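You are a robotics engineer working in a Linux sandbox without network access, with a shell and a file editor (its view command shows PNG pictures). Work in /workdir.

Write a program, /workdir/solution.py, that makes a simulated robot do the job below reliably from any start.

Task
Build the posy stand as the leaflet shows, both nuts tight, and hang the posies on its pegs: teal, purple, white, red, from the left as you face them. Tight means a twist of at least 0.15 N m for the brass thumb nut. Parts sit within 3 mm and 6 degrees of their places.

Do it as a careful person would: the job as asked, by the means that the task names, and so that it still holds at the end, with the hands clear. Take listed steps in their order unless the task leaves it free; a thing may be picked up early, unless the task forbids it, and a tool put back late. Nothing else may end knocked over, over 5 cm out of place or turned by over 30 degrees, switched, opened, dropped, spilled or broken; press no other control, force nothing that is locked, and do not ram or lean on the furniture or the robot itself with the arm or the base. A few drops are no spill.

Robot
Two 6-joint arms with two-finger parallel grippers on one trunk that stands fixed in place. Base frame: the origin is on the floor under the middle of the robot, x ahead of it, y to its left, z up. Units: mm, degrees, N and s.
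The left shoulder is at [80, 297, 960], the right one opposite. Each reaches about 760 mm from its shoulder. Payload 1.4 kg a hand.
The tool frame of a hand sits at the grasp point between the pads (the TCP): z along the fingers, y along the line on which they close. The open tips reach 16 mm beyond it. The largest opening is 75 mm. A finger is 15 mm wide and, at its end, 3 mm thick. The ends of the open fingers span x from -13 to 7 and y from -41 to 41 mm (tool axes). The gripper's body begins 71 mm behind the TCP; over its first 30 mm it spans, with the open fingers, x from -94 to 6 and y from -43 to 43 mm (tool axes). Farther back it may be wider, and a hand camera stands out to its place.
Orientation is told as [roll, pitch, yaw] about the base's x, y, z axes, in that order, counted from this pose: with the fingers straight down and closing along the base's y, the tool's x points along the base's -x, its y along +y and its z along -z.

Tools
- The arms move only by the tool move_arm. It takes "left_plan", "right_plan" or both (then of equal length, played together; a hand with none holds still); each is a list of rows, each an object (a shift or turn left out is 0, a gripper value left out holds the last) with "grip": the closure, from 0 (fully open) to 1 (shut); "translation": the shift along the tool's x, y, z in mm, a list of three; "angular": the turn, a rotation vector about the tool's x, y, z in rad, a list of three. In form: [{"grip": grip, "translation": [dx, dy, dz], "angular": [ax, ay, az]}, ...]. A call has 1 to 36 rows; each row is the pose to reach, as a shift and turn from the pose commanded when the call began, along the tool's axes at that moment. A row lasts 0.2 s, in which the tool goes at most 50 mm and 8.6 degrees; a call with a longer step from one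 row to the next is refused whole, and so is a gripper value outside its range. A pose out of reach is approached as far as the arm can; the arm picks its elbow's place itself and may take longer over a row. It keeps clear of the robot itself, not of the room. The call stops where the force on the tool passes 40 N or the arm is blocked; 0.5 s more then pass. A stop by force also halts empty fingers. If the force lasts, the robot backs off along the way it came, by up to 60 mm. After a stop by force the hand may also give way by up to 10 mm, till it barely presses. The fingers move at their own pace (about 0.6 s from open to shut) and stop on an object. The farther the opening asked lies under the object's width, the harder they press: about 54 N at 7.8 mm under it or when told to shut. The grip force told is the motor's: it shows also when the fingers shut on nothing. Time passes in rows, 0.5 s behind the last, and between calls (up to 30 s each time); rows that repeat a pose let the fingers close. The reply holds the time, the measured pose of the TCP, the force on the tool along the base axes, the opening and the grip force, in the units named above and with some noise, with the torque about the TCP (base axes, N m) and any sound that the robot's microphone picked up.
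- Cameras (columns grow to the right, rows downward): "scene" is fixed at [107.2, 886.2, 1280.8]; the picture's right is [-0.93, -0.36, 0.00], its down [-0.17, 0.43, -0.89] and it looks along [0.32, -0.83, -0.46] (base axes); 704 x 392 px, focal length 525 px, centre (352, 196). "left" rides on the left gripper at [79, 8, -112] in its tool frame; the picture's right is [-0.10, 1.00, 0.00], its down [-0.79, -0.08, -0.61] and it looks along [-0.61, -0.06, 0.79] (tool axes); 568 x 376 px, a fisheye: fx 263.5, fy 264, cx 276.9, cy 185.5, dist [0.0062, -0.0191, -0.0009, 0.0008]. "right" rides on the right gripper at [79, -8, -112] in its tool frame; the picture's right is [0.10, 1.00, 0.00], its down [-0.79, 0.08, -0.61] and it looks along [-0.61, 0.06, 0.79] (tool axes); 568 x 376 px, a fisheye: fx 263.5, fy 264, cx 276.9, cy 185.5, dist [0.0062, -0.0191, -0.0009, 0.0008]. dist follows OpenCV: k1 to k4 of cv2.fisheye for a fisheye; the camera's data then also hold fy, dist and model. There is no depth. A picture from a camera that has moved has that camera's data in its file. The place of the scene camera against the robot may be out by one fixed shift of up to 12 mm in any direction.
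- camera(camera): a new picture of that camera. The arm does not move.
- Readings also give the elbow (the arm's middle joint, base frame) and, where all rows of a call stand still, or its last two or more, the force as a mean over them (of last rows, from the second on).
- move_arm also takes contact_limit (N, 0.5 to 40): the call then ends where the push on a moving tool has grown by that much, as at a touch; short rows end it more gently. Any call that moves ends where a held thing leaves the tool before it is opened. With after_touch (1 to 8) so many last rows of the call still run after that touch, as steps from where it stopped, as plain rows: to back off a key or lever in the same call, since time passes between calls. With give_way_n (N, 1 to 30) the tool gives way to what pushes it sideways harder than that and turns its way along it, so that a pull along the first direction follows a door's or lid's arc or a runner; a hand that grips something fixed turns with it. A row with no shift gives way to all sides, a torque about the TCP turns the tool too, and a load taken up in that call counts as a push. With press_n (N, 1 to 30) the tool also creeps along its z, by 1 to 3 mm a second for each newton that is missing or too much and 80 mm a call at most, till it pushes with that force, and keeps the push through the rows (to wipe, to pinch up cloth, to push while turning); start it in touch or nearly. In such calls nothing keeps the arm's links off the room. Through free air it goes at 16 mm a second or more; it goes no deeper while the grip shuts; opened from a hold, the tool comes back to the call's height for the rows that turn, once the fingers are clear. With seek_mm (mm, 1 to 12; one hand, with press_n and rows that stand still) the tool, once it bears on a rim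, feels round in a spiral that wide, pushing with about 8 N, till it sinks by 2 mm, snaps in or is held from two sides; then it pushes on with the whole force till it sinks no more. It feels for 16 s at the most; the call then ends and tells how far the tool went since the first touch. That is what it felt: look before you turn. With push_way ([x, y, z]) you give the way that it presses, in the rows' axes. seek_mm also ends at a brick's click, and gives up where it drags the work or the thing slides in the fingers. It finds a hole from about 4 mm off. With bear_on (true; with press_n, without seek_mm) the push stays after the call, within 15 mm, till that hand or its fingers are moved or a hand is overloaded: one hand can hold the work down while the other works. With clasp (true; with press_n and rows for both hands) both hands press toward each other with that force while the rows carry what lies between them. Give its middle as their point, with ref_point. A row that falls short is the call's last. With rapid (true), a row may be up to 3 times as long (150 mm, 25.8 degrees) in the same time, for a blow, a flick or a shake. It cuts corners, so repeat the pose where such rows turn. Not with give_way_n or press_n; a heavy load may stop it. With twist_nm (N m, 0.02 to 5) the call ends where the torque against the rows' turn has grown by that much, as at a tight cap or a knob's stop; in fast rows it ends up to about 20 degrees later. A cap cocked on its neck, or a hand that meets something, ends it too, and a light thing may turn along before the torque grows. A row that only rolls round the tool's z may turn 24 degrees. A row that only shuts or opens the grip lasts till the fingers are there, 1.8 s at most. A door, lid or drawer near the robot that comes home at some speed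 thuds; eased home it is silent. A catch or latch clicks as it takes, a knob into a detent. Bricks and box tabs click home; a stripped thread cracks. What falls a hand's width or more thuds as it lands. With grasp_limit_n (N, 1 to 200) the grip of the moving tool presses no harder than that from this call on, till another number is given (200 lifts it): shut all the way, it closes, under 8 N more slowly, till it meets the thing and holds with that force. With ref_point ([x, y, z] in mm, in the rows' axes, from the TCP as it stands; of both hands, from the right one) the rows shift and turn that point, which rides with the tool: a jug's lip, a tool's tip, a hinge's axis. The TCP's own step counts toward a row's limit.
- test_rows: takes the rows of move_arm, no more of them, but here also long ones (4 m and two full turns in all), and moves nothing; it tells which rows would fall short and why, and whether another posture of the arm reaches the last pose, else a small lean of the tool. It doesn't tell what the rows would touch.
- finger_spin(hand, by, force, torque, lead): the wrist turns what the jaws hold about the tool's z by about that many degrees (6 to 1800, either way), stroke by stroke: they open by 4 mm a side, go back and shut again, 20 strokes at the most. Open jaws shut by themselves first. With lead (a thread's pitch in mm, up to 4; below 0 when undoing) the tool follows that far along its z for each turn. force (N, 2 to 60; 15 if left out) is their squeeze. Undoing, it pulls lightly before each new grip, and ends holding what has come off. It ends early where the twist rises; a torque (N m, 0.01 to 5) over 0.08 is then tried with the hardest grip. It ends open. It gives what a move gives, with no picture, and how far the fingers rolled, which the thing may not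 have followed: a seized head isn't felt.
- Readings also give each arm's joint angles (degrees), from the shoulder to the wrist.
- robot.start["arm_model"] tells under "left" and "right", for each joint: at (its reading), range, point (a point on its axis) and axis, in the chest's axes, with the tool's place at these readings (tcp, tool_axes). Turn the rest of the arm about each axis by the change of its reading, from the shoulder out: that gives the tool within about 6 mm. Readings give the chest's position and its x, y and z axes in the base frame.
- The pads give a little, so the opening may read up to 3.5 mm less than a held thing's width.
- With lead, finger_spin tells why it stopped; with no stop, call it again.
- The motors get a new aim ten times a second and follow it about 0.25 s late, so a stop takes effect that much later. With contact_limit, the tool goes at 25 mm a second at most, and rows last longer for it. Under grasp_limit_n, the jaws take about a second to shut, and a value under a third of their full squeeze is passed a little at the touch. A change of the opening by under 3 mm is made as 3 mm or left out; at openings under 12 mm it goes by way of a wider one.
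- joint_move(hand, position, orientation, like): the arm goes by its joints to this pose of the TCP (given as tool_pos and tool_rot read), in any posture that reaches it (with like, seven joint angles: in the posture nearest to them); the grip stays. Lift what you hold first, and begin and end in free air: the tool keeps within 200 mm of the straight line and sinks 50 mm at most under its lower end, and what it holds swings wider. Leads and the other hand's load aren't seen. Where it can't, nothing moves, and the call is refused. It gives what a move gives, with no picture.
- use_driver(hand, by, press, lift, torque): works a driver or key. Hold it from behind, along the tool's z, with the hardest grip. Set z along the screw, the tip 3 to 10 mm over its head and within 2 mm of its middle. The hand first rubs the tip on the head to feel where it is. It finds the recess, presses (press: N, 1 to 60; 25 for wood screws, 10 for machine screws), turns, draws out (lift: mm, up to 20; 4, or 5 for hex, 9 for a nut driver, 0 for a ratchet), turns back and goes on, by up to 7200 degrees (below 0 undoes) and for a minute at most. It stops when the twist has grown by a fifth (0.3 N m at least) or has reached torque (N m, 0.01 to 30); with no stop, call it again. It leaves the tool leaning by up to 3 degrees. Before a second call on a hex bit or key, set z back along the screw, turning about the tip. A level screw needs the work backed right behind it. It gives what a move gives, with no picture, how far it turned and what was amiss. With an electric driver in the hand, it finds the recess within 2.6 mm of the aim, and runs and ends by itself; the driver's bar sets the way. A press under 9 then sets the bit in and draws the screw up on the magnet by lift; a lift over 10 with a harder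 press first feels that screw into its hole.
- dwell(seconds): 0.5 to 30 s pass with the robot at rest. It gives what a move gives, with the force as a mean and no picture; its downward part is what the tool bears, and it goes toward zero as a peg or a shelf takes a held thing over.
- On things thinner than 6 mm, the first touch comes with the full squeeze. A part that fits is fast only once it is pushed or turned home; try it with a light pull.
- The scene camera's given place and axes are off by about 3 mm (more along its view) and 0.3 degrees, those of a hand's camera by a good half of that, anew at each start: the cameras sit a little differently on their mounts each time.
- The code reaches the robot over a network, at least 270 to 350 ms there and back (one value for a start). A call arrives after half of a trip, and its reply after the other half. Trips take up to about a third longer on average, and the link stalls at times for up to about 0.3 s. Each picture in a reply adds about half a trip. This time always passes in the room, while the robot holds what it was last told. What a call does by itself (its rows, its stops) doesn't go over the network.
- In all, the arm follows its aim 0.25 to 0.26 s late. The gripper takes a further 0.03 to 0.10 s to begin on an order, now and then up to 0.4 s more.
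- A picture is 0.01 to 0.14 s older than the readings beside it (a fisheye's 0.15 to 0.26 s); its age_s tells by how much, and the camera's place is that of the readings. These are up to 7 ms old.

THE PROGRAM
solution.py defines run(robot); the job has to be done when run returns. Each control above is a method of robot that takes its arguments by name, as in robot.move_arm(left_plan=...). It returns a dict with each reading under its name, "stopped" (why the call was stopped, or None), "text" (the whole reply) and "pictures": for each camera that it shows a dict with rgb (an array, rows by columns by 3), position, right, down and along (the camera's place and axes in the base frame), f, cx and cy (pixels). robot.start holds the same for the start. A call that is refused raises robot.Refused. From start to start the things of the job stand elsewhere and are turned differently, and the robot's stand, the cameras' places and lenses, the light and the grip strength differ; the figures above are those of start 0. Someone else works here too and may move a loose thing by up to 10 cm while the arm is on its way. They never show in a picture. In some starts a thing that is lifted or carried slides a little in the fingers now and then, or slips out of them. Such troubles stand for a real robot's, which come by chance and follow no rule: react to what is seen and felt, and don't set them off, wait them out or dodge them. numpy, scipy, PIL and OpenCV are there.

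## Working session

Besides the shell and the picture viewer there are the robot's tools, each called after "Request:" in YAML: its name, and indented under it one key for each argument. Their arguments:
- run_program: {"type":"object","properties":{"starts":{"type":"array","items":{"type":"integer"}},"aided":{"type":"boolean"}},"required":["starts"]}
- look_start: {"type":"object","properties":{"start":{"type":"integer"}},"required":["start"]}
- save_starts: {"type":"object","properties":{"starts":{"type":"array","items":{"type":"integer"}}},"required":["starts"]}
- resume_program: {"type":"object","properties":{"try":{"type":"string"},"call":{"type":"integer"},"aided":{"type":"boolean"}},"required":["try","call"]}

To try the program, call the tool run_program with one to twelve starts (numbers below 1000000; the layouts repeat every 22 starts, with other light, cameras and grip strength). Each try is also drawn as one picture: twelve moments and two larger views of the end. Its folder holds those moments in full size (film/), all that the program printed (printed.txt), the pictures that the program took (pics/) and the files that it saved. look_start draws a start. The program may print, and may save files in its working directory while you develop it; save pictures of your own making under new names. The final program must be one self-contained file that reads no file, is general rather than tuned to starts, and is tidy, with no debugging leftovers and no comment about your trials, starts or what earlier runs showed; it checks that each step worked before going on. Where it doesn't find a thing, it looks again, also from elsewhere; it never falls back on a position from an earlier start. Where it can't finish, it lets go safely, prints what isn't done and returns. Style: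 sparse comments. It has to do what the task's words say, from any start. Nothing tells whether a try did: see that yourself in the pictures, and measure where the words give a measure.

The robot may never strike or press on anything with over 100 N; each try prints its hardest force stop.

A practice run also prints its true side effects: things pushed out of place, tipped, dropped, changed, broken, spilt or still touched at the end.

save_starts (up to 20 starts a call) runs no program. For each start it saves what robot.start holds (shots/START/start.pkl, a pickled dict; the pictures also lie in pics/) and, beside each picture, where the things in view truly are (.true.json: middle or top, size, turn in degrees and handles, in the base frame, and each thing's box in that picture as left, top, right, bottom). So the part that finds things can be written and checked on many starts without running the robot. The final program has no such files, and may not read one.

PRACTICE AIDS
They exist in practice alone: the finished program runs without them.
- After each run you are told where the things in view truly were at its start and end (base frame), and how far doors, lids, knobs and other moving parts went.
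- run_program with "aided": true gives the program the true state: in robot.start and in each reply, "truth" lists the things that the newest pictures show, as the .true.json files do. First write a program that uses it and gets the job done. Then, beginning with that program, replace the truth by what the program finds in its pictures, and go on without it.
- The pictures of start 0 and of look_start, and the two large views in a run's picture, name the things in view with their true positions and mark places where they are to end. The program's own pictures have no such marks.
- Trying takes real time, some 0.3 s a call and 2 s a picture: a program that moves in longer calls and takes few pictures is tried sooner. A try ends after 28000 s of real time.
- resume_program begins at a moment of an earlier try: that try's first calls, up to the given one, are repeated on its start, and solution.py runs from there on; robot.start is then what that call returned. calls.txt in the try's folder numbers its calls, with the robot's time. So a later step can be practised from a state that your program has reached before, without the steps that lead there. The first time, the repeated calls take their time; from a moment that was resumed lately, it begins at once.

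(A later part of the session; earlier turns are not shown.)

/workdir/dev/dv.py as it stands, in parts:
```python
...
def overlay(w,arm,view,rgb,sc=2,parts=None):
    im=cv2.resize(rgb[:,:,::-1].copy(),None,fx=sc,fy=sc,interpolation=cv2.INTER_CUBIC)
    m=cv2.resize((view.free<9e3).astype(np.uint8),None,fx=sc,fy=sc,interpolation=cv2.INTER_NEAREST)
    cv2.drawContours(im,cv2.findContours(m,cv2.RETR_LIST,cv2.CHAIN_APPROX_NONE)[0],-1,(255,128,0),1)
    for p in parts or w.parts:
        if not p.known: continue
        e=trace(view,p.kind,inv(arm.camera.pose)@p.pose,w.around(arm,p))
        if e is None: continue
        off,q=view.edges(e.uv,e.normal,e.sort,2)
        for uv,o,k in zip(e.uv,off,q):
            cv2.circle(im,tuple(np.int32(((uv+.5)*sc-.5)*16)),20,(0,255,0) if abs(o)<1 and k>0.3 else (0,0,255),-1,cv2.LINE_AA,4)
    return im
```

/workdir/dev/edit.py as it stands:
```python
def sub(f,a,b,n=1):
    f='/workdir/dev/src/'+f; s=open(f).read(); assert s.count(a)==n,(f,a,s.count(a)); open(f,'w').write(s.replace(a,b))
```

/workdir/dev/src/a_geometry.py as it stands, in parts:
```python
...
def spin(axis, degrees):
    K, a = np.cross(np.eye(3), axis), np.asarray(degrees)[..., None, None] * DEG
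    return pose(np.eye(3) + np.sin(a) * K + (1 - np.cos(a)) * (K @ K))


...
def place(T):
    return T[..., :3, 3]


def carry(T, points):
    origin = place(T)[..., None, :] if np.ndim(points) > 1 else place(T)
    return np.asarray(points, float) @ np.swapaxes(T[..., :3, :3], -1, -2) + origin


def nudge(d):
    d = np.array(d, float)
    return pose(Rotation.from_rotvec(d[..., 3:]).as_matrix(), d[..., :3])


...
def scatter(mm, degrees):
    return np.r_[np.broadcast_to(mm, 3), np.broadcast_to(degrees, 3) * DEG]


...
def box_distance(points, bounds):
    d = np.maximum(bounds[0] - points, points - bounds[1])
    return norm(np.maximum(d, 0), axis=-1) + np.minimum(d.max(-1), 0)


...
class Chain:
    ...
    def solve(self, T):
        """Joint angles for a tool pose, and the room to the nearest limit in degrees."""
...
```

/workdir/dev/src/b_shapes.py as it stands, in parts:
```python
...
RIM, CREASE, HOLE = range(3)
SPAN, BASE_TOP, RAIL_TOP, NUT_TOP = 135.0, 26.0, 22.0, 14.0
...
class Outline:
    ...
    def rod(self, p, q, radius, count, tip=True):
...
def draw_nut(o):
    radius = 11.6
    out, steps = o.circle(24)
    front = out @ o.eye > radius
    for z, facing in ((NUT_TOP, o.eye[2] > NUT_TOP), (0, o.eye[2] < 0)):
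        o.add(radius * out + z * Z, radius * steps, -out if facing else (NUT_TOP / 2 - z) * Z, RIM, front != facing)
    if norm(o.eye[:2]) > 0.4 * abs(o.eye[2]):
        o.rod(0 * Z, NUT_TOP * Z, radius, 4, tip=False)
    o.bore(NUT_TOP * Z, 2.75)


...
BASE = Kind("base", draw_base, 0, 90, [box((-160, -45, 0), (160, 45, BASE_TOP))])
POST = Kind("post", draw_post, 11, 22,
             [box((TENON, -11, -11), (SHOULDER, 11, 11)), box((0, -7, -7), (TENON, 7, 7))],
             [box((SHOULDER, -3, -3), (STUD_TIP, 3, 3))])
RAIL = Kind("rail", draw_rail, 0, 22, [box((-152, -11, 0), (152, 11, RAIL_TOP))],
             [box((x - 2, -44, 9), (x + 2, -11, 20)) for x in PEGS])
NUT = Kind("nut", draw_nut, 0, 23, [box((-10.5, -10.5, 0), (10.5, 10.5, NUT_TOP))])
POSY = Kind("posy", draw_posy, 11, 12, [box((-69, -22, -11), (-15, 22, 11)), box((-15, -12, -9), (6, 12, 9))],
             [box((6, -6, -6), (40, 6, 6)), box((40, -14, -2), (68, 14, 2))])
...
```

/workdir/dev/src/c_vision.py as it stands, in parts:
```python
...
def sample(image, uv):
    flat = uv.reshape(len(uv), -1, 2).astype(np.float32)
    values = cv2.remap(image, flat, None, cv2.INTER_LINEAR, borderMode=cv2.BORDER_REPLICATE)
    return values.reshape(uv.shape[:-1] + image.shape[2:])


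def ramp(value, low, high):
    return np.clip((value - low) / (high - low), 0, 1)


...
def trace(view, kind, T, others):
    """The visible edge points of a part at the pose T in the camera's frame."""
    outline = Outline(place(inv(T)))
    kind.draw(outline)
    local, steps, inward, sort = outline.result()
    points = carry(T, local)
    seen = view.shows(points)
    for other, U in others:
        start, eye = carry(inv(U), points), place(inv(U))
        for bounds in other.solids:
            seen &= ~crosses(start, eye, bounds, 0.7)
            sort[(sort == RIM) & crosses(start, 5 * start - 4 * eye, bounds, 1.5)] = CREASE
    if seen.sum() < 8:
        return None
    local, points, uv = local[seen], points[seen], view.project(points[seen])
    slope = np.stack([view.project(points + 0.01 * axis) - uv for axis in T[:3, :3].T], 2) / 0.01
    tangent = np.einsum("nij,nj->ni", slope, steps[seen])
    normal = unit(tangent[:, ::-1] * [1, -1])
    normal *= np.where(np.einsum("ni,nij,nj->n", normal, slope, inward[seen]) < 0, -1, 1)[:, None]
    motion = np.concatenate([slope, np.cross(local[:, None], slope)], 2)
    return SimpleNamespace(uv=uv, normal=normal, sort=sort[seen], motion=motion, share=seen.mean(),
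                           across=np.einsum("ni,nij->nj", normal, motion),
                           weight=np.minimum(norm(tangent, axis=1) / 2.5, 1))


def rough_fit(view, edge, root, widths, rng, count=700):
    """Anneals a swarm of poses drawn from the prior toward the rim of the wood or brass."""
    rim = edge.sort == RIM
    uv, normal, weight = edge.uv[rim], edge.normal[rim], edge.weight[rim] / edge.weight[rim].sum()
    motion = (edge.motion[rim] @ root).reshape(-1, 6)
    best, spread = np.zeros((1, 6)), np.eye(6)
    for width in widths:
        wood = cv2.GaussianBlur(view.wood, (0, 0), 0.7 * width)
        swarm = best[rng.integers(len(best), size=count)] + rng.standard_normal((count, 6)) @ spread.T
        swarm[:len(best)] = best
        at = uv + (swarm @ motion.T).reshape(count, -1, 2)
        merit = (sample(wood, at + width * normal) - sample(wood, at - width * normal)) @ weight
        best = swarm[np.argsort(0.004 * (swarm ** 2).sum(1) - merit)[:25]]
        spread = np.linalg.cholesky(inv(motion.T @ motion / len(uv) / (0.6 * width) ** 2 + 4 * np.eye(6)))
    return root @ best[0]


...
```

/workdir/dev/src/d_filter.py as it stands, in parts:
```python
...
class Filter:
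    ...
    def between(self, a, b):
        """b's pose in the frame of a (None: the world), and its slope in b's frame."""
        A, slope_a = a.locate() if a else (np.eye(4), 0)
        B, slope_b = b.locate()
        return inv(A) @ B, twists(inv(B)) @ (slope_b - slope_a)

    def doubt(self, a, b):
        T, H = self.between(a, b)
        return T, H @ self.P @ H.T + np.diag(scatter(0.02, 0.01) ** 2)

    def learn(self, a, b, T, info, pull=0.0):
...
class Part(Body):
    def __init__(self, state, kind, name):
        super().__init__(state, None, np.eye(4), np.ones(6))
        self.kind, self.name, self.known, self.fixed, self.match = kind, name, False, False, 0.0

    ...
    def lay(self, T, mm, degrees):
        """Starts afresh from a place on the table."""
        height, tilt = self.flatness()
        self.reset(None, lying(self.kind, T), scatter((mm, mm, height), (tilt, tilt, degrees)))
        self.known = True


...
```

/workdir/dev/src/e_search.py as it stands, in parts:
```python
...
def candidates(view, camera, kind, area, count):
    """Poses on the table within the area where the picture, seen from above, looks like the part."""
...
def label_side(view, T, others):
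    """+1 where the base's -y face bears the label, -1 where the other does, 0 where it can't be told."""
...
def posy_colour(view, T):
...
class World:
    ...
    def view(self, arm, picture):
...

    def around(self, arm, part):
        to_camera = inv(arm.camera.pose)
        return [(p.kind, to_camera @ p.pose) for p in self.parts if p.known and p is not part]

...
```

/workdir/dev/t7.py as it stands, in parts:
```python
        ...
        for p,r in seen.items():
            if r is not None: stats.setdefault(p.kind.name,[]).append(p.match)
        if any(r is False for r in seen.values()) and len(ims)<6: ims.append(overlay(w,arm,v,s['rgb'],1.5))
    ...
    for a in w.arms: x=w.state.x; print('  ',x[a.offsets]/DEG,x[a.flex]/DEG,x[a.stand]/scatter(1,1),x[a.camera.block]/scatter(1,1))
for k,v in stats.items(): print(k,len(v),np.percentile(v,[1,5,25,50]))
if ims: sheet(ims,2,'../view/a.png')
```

View /workdir/view/a.png

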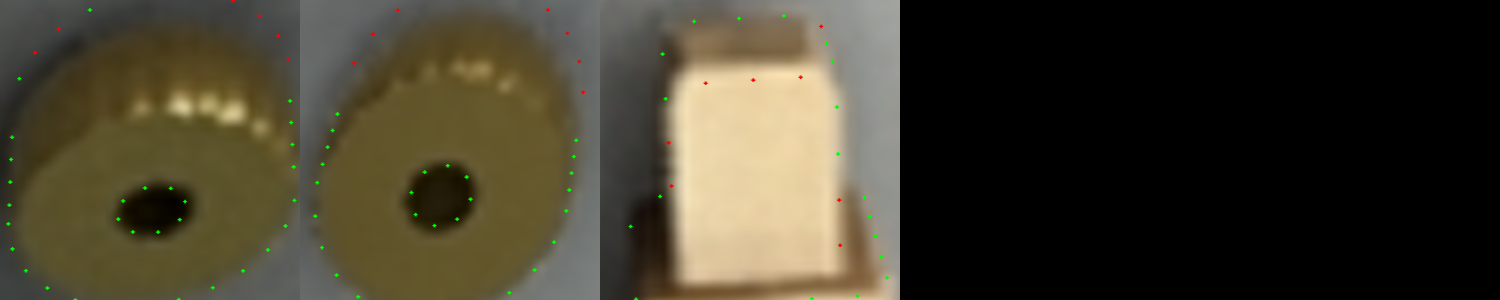

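```bash
cd /workdir/dev; python3 - <<'E'
from edit import sub
s=open('src/c_vision.py').read(); i=s.index('def rough_fit(')
s=s[:i]+'''def rough_fit(view, edges, roots, rng, count=900):
    """Anneals a swarm drawn from the prior toward the rims of wood and brass. Gives its best member."""
    uv, normal, weight, sort = (np.concatenate([getattr(e, n) for e in edges]) for n in ("uv", "normal", "weight", "sort"))
    motion = np.concatenate([e.motion @ root for e, root in zip(edges, roots)])
    doubt = norm(np.einsum("ni,nij->nj", normal, motion), axis=1)
    chosen = rng.permutation(np.flatnonzero((sort == RIM) & (norm(motion, axis=(1, 2)) > 1.5)))[:260]
    if len(chosen) < 8:
        return np.zeros(motion.shape[2])
    uv, normal, weight = uv[chosen], normal[chosen], weight[chosen] / weight[chosen].sum()
    modes = np.linalg.svd(motion[chosen].reshape(2 * len(uv), -1), full_matrices=False)[2][:8].T
    motion, size = (motion[chosen] @ modes).reshape(2 * len(uv), -1), modes.shape[1]
    best, spread = np.zeros((1, size)), 1.2 * np.eye(size)
    for width in (10, 7, 5, 3.5, 2.5, 1.7, 1.2, 1):
        if width > 1.2 * np.percentile(doubt[chosen], 90):
            continue
        wood = cv2.GaussianBlur(view.wood, (0, 0), 0.7 * width)
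        swarm = best[rng.integers(len(best), size=count)] + rng.standard_normal((count, size)) @ spread.T
        swarm[:len(best)] = best
        at = uv + (swarm @ motion.T).reshape(count, -1, 2)
        merit = (sample(wood, at + width * normal) - sample(wood, at - width * normal)) @ weight
        best = swarm[np.argsort(0.003 * (swarm ** 2).sum(1) - merit)[:25]]
        spread = np.linalg.cholesky(inv(motion.T @ motion / len(uv) / (0.7 * width) ** 2 + 4 * np.eye(size)))
    return modes @ best[0]


def weigh(edge, error, scale):
    """What the edge points tell of a pose, allowing for a common swelling of the rim by blur."""
    A = np.c_[edge.across, edge.sort == RIM]
    w = edge.weight * edge.quality / (1 + (error / scale) ** 2) ** 2 / 0.5 ** 2
    info, pull = (A.T * w) @ A, (A.T * w) @ edge.offset
    swell = info[:6, 6] / (info[6, 6] + 1 / 0.25 ** 2)
    return info[:6, :6] - np.outer(swell, info[6, :6]), pull[:6] - swell * pull[6]


def judge(edge, error):
    """The share of the edges that match: in all, and along the least confirmed motion."""
    hit = (np.abs(error) < 1.2) * ramp(edge.quality, 0.2, 0.5)
    w = edge.weight * np.where(edge.sort == CREASE, 0.3, 1)
    A = edge.across * scatter(1.5, 1.5)
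    every, matched = (A.T * w) @ A + 3 * np.eye(6), (A.T * w * hit) @ A + 3 * np.eye(6)
    return hit @ w / w.sum(), np.linalg.eigvals(inv(every) @ matched).real.min()


def fit(view, items, prior, others, rng):
    """Fits the edges of several parts together, each a kind and a pose, under their joint prior."""
    def traces(d):
        posed = [(kind, T @ nudge(step)) for (kind, T), step in zip(items, d)]
        return [trace(view, *item, others + posed[:i] + posed[i + 1:]) for i, item in enumerate(posed)]

    count, root, firmness = len(items), np.linalg.cholesky(prior), inv(prior)
    d, reaches = np.zeros((count, 6)), (3, 2.5, 2, 2)
    edges, roots = traces(d), root.reshape(count, 6, -1)
    doubt = max([np.percentile(norm(e.across @ r, axis=1), 90) for e, r in zip(edges, roots) if e], default=0)
    if doubt > 1.5:
        d = roots @ rough_fit(view, [e for e in edges if e], [r for e, r in zip(edges, roots) if e], rng)
    for reach in (6, 4) * int(doubt > 3) + reaches:
        edges, step = traces(d), np.zeros((count, 6))
        for e in filter(None, edges):
            e.offset, e.quality = view.edges(e.uv, e.normal, e.sort, reach)
        for scale in (0.6 * reach, 0.45 * reach, 0.35 * reach):
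            info, pull = firmness.copy(), -firmness @ d.ravel()
            for i, e in enumerate(edges):
                if e:
                    e.info, e.pull = weigh(e, e.offset - e.across @ step[i], scale)
                    info[6 * i:6 * i + 6, 6 * i:6 * i + 6] += e.info
                    pull[6 * i:6 * i + 6] += e.pull
            step = np.linalg.solve(info, pull).reshape(count, 6)
        d = d + step
    for e, last in zip(edges, step):
        if e:
            e.match, e.firm = judge(e, e.offset - e.across @ last)
            e.good = e.match > 0.6 and e.firm > 0.3
    return edges
'''
open('src/c_vision.py','w').write(s)
sub('c_vision.py','return SimpleNamespace(uv=uv,','return SimpleNamespace(pose=T, uv=uv,')
sub('c_vision.py','''        start, eye = carry(inv(U), points), place(inv(U))
''','''        back = inv(U)
        start, eye = carry(back, points), place(back)
''')
sub('b_shapes.py','for z, facing in ((NUT_TOP, o.eye[2] > NUT_TOP), (0, o.eye[2] < 0)):','for z, facing in ((NUT_TOP, o.eye[2] > NUT_TOP), (3.5, o.eye[2] < 3.5)):')
sub('b_shapes.py','o.rod(0 * Z, NUT_TOP * Z','o.rod(3.5 * Z, NUT_TOP * Z')
sub('b_shapes.py','radius = 11.6','radius = 11.9')
sub('d_filter.py','''    def doubt(self, a, b):
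        T, H = self.between(a, b)
        return T, H @ self.P @ H.T + np.diag(scatter(0.02, 0.01) ** 2)
''','''    def doubt(self, a, bodies):
        """The bodies' poses in the frame of a, and their joint covariance."""
        poses, slopes = zip(*(self.between(a, b) for b in bodies))
        H = np.vstack(slopes)
        return poses, H @ self.P @ H.T + np.diag(np.tile(scatter(0.15, 0.05) ** 2, len(bodies)))
''')
s=open('src/e_search.py').read(); i=s.index('    def around(')
s=s[:i]+'''    def around(self, arm, parts):
        to_camera = inv(arm.camera.pose)
        return [(p.kind, to_camera @ p.pose) for p in self.parts if p.known and p not in parts]

    def accept(self, arm, part, edge):
        # Errors of the models and the lens limit what one picture can tell.
        floor = np.diag(scatter(0.08 + 4e-4 * norm(place(edge.pose)), 0.06) ** 2)
        soften = inv(np.eye(6) + edge.info @ floor)
        self.state.learn(arm.camera, part, edge.pose, soften @ edge.info, soften @ edge.pull)

    def measure(self, view, arm, parts):
        """For each part: True where it is seen, False where it should show but doesn't, else None."""
        poses, prior = self.state.doubt(arm.camera, parts)
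        edges = fit(view, [(p.kind, T) for p, T in zip(parts, poses)], prior, self.around(arm, parts), self.rng)
        shown = {p: e for p, e in zip(parts, edges) if e and e.weight.sum() > 8}
        agreed = sum(e.weight.sum() * (2 * e.good - 1) for e in shown.values()) > 0
        seen = dict.fromkeys(parts)
        for part, edge in shown.items():
            part.edge, seen[part] = edge, True if agreed and edge.good else False if edge.share > 0.5 else None
            if seen[part]:
                self.accept(arm, part, edge)
        return seen

    def search(self, view, arm, parts, area):
        """Looks within the area for these parts of one kind, and takes up those that it finds."""
        kind, wanted = parts[0].kind, list(parts)
        prior = np.diag(scatter((6, 6, 8), (2, 2, 4)) ** 2)
        camera = arm.camera.pose
        for choices in candidates(view, camera, kind, area, 8):
            choices, around = inv(camera) @ choices, self.around(arm, wanted)
            middle = carry(choices[0], np.mean(kind.boxes[-1 if kind is POSY else 0], 0))
            if any(box_distance(carry(inv(U), middle), b) < 3 for k, U in around for b in k.boxes):
                continue
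            fits = [fit(view, [(kind, T)], prior, around, self.rng)[0] for T in choices]
            if not all(fits):
                continue
            best, *rivals = sorted(fits, key=lambda e: -e.match)
            if (best.match < 0.72 or best.firm < 0.35 or best.share < 0.8 or best.weight.sum() < 18
                    or any(e.match > best.match - 0.04 for e in rivals)):
                continue
            part, side = wanted[0], label_side(view, best.pose, around) if kind is BASE else 1
            if kind is POSY:
                colour = posy_colour(view, best.pose)
                part = next((p for p in wanted if p.name == colour), None)
            if side < 0:
                best, = fit(view, [(kind, best.pose @ spin(Z, 180))], prior / 100, around, self.rng)
            if part and side and best:
                part.lay(arm.camera.pose @ best.pose, 40, 15)
                self.accept(arm, part, best)
                wanted.remove(part)
            if not wanted:
                return True
        return False

    def observe(self, view, arm):
        """Updates all known parts and looks for the missing ones. Gives the outcome for each."""
        known = [p for p in self.parts if p.known]
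        seen = self.measure(view, arm, known) if known else {}
        if any(seen.values()):
            for part in [p for p in known if seen[p] is False]:
                seen.update(self.measure(view, arm, [part]))
        elif False in seen.values():
            return seen
        for kind in (RAIL, BASE, POST, POSY, NUT):
            missing = [p for p in self.parts if p.kind is kind and not p.known]
            if missing:
                self.search(view, arm, missing, self.AREA)
                seen.update((p, True) for p in missing if p.known)
        return seen
'''
open('src/e_search.py','w').write(s)
sub('d_filter.py','self.kind, self.name, self.known, self.fixed, self.match = kind, name, False, False, 0.0','self.kind, self.name, self.known, self.fixed, self.edge = kind, name, False, False, None')
E
sed -i 's/w.around(arm,p))/w.around(arm,[p]))/' dv.py; sed -i 's/if r is not None: stats.setdefault(p.kind.name,\[\]).append(p.match)/if r is not None and p.edge: stats.setdefault(p.kind.name,[]).append((p.edge.match,p.edge.firm))/; s/np.percentile(v,\[1,5,25,50\])/*np.percentile(v,[1,5,25,50],axis=0).T/' t7.py
python3 build.py; export OMP_NUM_THREADS=1 OPENBLAS_NUM_THREADS=1; python3 t7.py 006_start1 006_start4 006_start9 006_start19 005_start0
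```

```text
9 base[9.1 1.3 0.5] rail[ 8.2  0.5 -0.2] post[8.4 1.1 0.4] post[8.4 1.4 0.6] teal[10.2  0.3  0.7] purple[ 9.5 -1.3  1.3] white[ 9.3 -0.6  0.7] red[9.7 1.6 0.4] nut[ 8.5 -1.4  0. ] nut[ 8.6 -1.   0. ]
71 base[13.4  0.7  0.7] rail[12.5 -0.6  0. ] post[12.1  0.   0.5] post[11.9  0.4  0.8] teal[15.2 -0.5  1.3] purple[15.4 -1.5  1.8] white[14.5 -1.9  0.7] red[14.8  0.6  1.1] nut[13.1 -2.5  0. ] nut[13.2 -1.9  0. ]
006_start1 56s  1 2 6 5 4 6 6 7 9r 5 4 9 7 7 7 7 8r 6 8r 9 8 8 8 9 6 6 8r 8 5 5 6 8 4 7 8p 8 4 9 9 7 4 6 6 7 5 7 8 8 10 6 6tr 6 7 6 6 8 3 7 4 6 4w 6 4r 7 6 7 9 6 8r 6 9 7
pred rms [0.51 0.41 0.6  0.07 0.1  0.07]
   [ 0.38  1.25  0.04 -1.22  0.51 -2.18] [0.   0.03 0.02 0.45 0.59 0.3 ] [ 6.29 -2.26  1.45  0.2  -1.58  0.  ] [ 0.39  1.3   0.11 -0.07  0.15  0.08]
   [ 0.53  0.57  0.26 -3.08 -0.79 -0.34] [0.   0.04 0.01 0.37 0.62 0.32] [ 3.66 -1.67  0.2   0.11 -1.39 -0.  ] [ 0.01  1.89  2.15 -0.02  0.11  0.07]
9 base[ 5.6 -7.2 -0.6] rail[ 5.4 -6.7 -1. ] post[ 9.2 -4.5 -0.9] post[ 8.1 -6.6 -0.1] teal[ 3.2 -8.6  0.9] purple[ 2.6 -6.6  0.8] white[ 3.5 -5.4  0.7] red[ 4.5 -8.3  0.2] nut[ 4.4 -5.1  0. ] nut[ 5.7 -5.9  0. ]
71 base[  7.4 -17.2  -1.3] rail[  7.5 -15.2  -1.6] post[ 15.  -13.2  -1.5] post[ 12.4 -14.8  -0.8] teal[  0.9 -17.7   0.3] purple[  1.3 -13.7   0.1] white[  3.  -12.3  -0. ] red[  3.6 -18.3  -0.5] nut[  5.6 -11.4   0. ] nut[  7.5 -12.9   0. ]
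006_start4 56s  1 2 7 7n 5r 4 4t 9 9 7 10 6 4 9 8 6 6 7 6tp 9 8r 4 6tw 9 6tpw 7 8 8n 6 6 8r 6 6 8n 6 6 4 6 10 6 9t 9 5 6 6 6 8 8 9 8 7tr 5 5tpr 7 4 7 3 8 9r 7n 9 7 6 8 4 5 8w 7 3r 6n 10 6
pred rms [0.53 0.5  0.66 0.07 0.1  0.06]
   [-1.31  0.6   0.58 -3.68  0.53 -1.36] [0.   0.04 0.02 0.3  0.57 0.32] [ 1.45 -4.48  2.34 -0.35 -1.27 -0.01] [-1.12 -0.22 -1.18 -0.01  0.15  0.15]
   [-0.73  0.69  0.5  -1.4  -1.55 -2.16] [0.   0.03 0.01 0.29 0.72 0.33] [-1.22 -3.69  2.26 -0.21 -1.22 -0.  ] [ 0.45  0.69 -0.36 -0.14  0.03 -0.02]
9 base[-2.6 -4.3 -0.3] rail[-3.1 -4.   0.4] post[-2.1 -4.5  0.4] post[-2.1 -2.2 -0.4] teal[-2.3 -5.   1.3] purple[-1.2 -3.6 -1.5] white[-2.3 -2.2 -2.5] red[-3.  -4.7  0.9] nut[-2.6 -5.1  0. ] nut[-2.7 -4.7  0. ]
71 base[-5.7 -7.7 -0.6] rail[-6.2 -6.6  0. ] post[-4.2 -7.2  0.1] post[-3.7 -4.6 -0.7] teal[-7.8 -7.7  1. ] purple[-7.6 -6.2  0.7] white[-7.2 -6.9  0.1] red[-7.  -7.6  0.3] nut[-6.9 -6.7  0. ] nut[-6.4 -6.6  0. ]
006_start9 36s  1 5 7 9 7p 5 5b 6 9 5 9p 6 4 6 6p 8 4 5 5 7 0brtpwnn 7 6pwr 6 5tpw 5r 7p 9 6 4 6 8 7p 8p 6 7 7 6 4 8p 4 5 9t 6 5 7 5 7 5 8 5bt 6 6 8 5 7 7 7 8 6 7tp 6 9 7 8w 6 6pr 5 4 7 3 7
pred rms [0.57 0.5  0.51 0.08 0.1  0.1 ]
   [ 0.23  0.3   0.08  1.28 -1.68 -0.53] [0.   0.04 0.01 0.49 0.68 0.32] [ 0.87 -2.81 -2.08  0.04 -0.84  0.  ] [-0.99 -0.36 -1.93 -0.19 -0.06 -0.01]
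   [ 0.17  0.57  0.08 -0.26 -2.15 -1.35] [0.   0.03 0.01 0.3  0.72 0.35] [-8.13 -0.43  0.05 -0.03 -1.15 -0.  ] [-0.24 -1.04  0.2  -0.24  0.06  0.05]
9 base[-4.6  2.6 -0.3] rail[-5.1  1.5  0.1] post[-4.8  3.6 -0.2] post[-5.2  3.3  0. ] teal[-3.8  2.   0.9] purple[-4.5  0.7  1.6] white[-5.6  0.3  1.4] red[-4.9  1.9  0.4] nut[-6.4  2.3  0. ] nut[-5.4  0.6  0. ]
71 base[-2.6  0.4 -0.2] rail[-3.  -0.8  0.2] post[-3.2  1.1 -0.1] post[-3.4  0.8  0.1] teal[-2.  -0.7  1.3] purple[-2.4 -1.5  1.1] white[-3.4 -1.8  1.1] red[-2.8 -0.8  1.1] nut[-4.2 -0.2  0. ] nut[-3.  -1.5  0. ]
006_start19 42s  2 3 6 6 6t 6 6 7t 6 6 6 8 8 6 4n 7t 7 6 8 6 9 7 10 7 5t 4 6b 7 7p 6 6 8 7r 7 7 6 5 5 7 6 6 7 6 8t 8t 5 6 6 7 6 8 5 5pn 9 7pr 5 5bp 7 4 6 5 6 8 7 6 7 4b 6 5bwr 6 7 5
pred rms [0.51 0.54 0.48 0.07 0.09 0.06]
   [-0.05  0.79 -0.01  2.05  0.26 -2.23] [0.   0.03 0.01 0.45 0.48 0.27] [ 4.73  0.03 -2.92 -0.17 -1.28  0.  ] [ 1.    0.52  0.93 -0.18  0.07 -0.02]
   [ 0.93  0.98  0.13  0.52 -2.41  2.2 ] [0.   0.03 0.01 0.29 0.82 0.32] [ 0.46 -2.1   1.06 -0.05 -1.44  0.  ] [-0.17  1.17 -0.87 -0.01 -0.    0.02]
9 base- rail[-4.   3.9  0.4] post[-3.5  4.1  0.8] post- teal- purple[1.7 0.6 1. ] white[0.3 1.4 0.3] red[1.8 5.3 1.5] nut[-0.4  1.9  0. ] nut[-2.1  1.5  0. ]
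17 base[0.7 5.1 0.5] rail[-1.7  4.7  0.2] post[-1.   4.8  0.5] post[-2.1  5.1  0.9] teal[4.4 2.6 1.4] purple[2.7 1.4 0.8] white[1.7 2.4 0.2] red[2.3 5.4 1.1] nut[1.2 2.7 0. ] nut[-0.4  2.8  0. ]
005_start0 68s  1 4 1 3 2 4 5 5 5 3 2 1 1 2 0r 4 5 8
pred rms [1.14 0.86 0.75 0.1  0.09 0.18]
   [ 1.07  1.47 -0.31  2.68 -1.28  1.08] [0.   0.01 0.   0.57 0.6  0.3 ] [ 7.92  0.86 -0.    0.1  -1.3   0.01] [0.94 0.55 0.07 0.04 0.07 0.02]
   [ 0.93  0.97 -0.8  -1.16  0.28 -1.12] [0.   0.02 0.01 0.29 0.61 0.3 ] [-3.65 -3.32  2.53 -0.13 -0.79  0.  ] [ 0.01 -1.8  -0.64  0.22  0.03  0.02]
post 406 [0.62 0.68 0.88 0.94] [0.45 0.55 0.75 0.85]
base 278 [0.58 0.67 0.77 0.84] [0.3  0.38 0.52 0.62]
nut 312 [0.49 0.67 0.77 0.86] [0.49 0.59 0.69 0.8 ]
posy 662 [0.41 0.53 0.69 0.86] [0.47 0.58 0.69 0.8 ]
rail 270 [0.69 0.77 0.88 0.92] [0.37 0.52 0.7  0.79]
```

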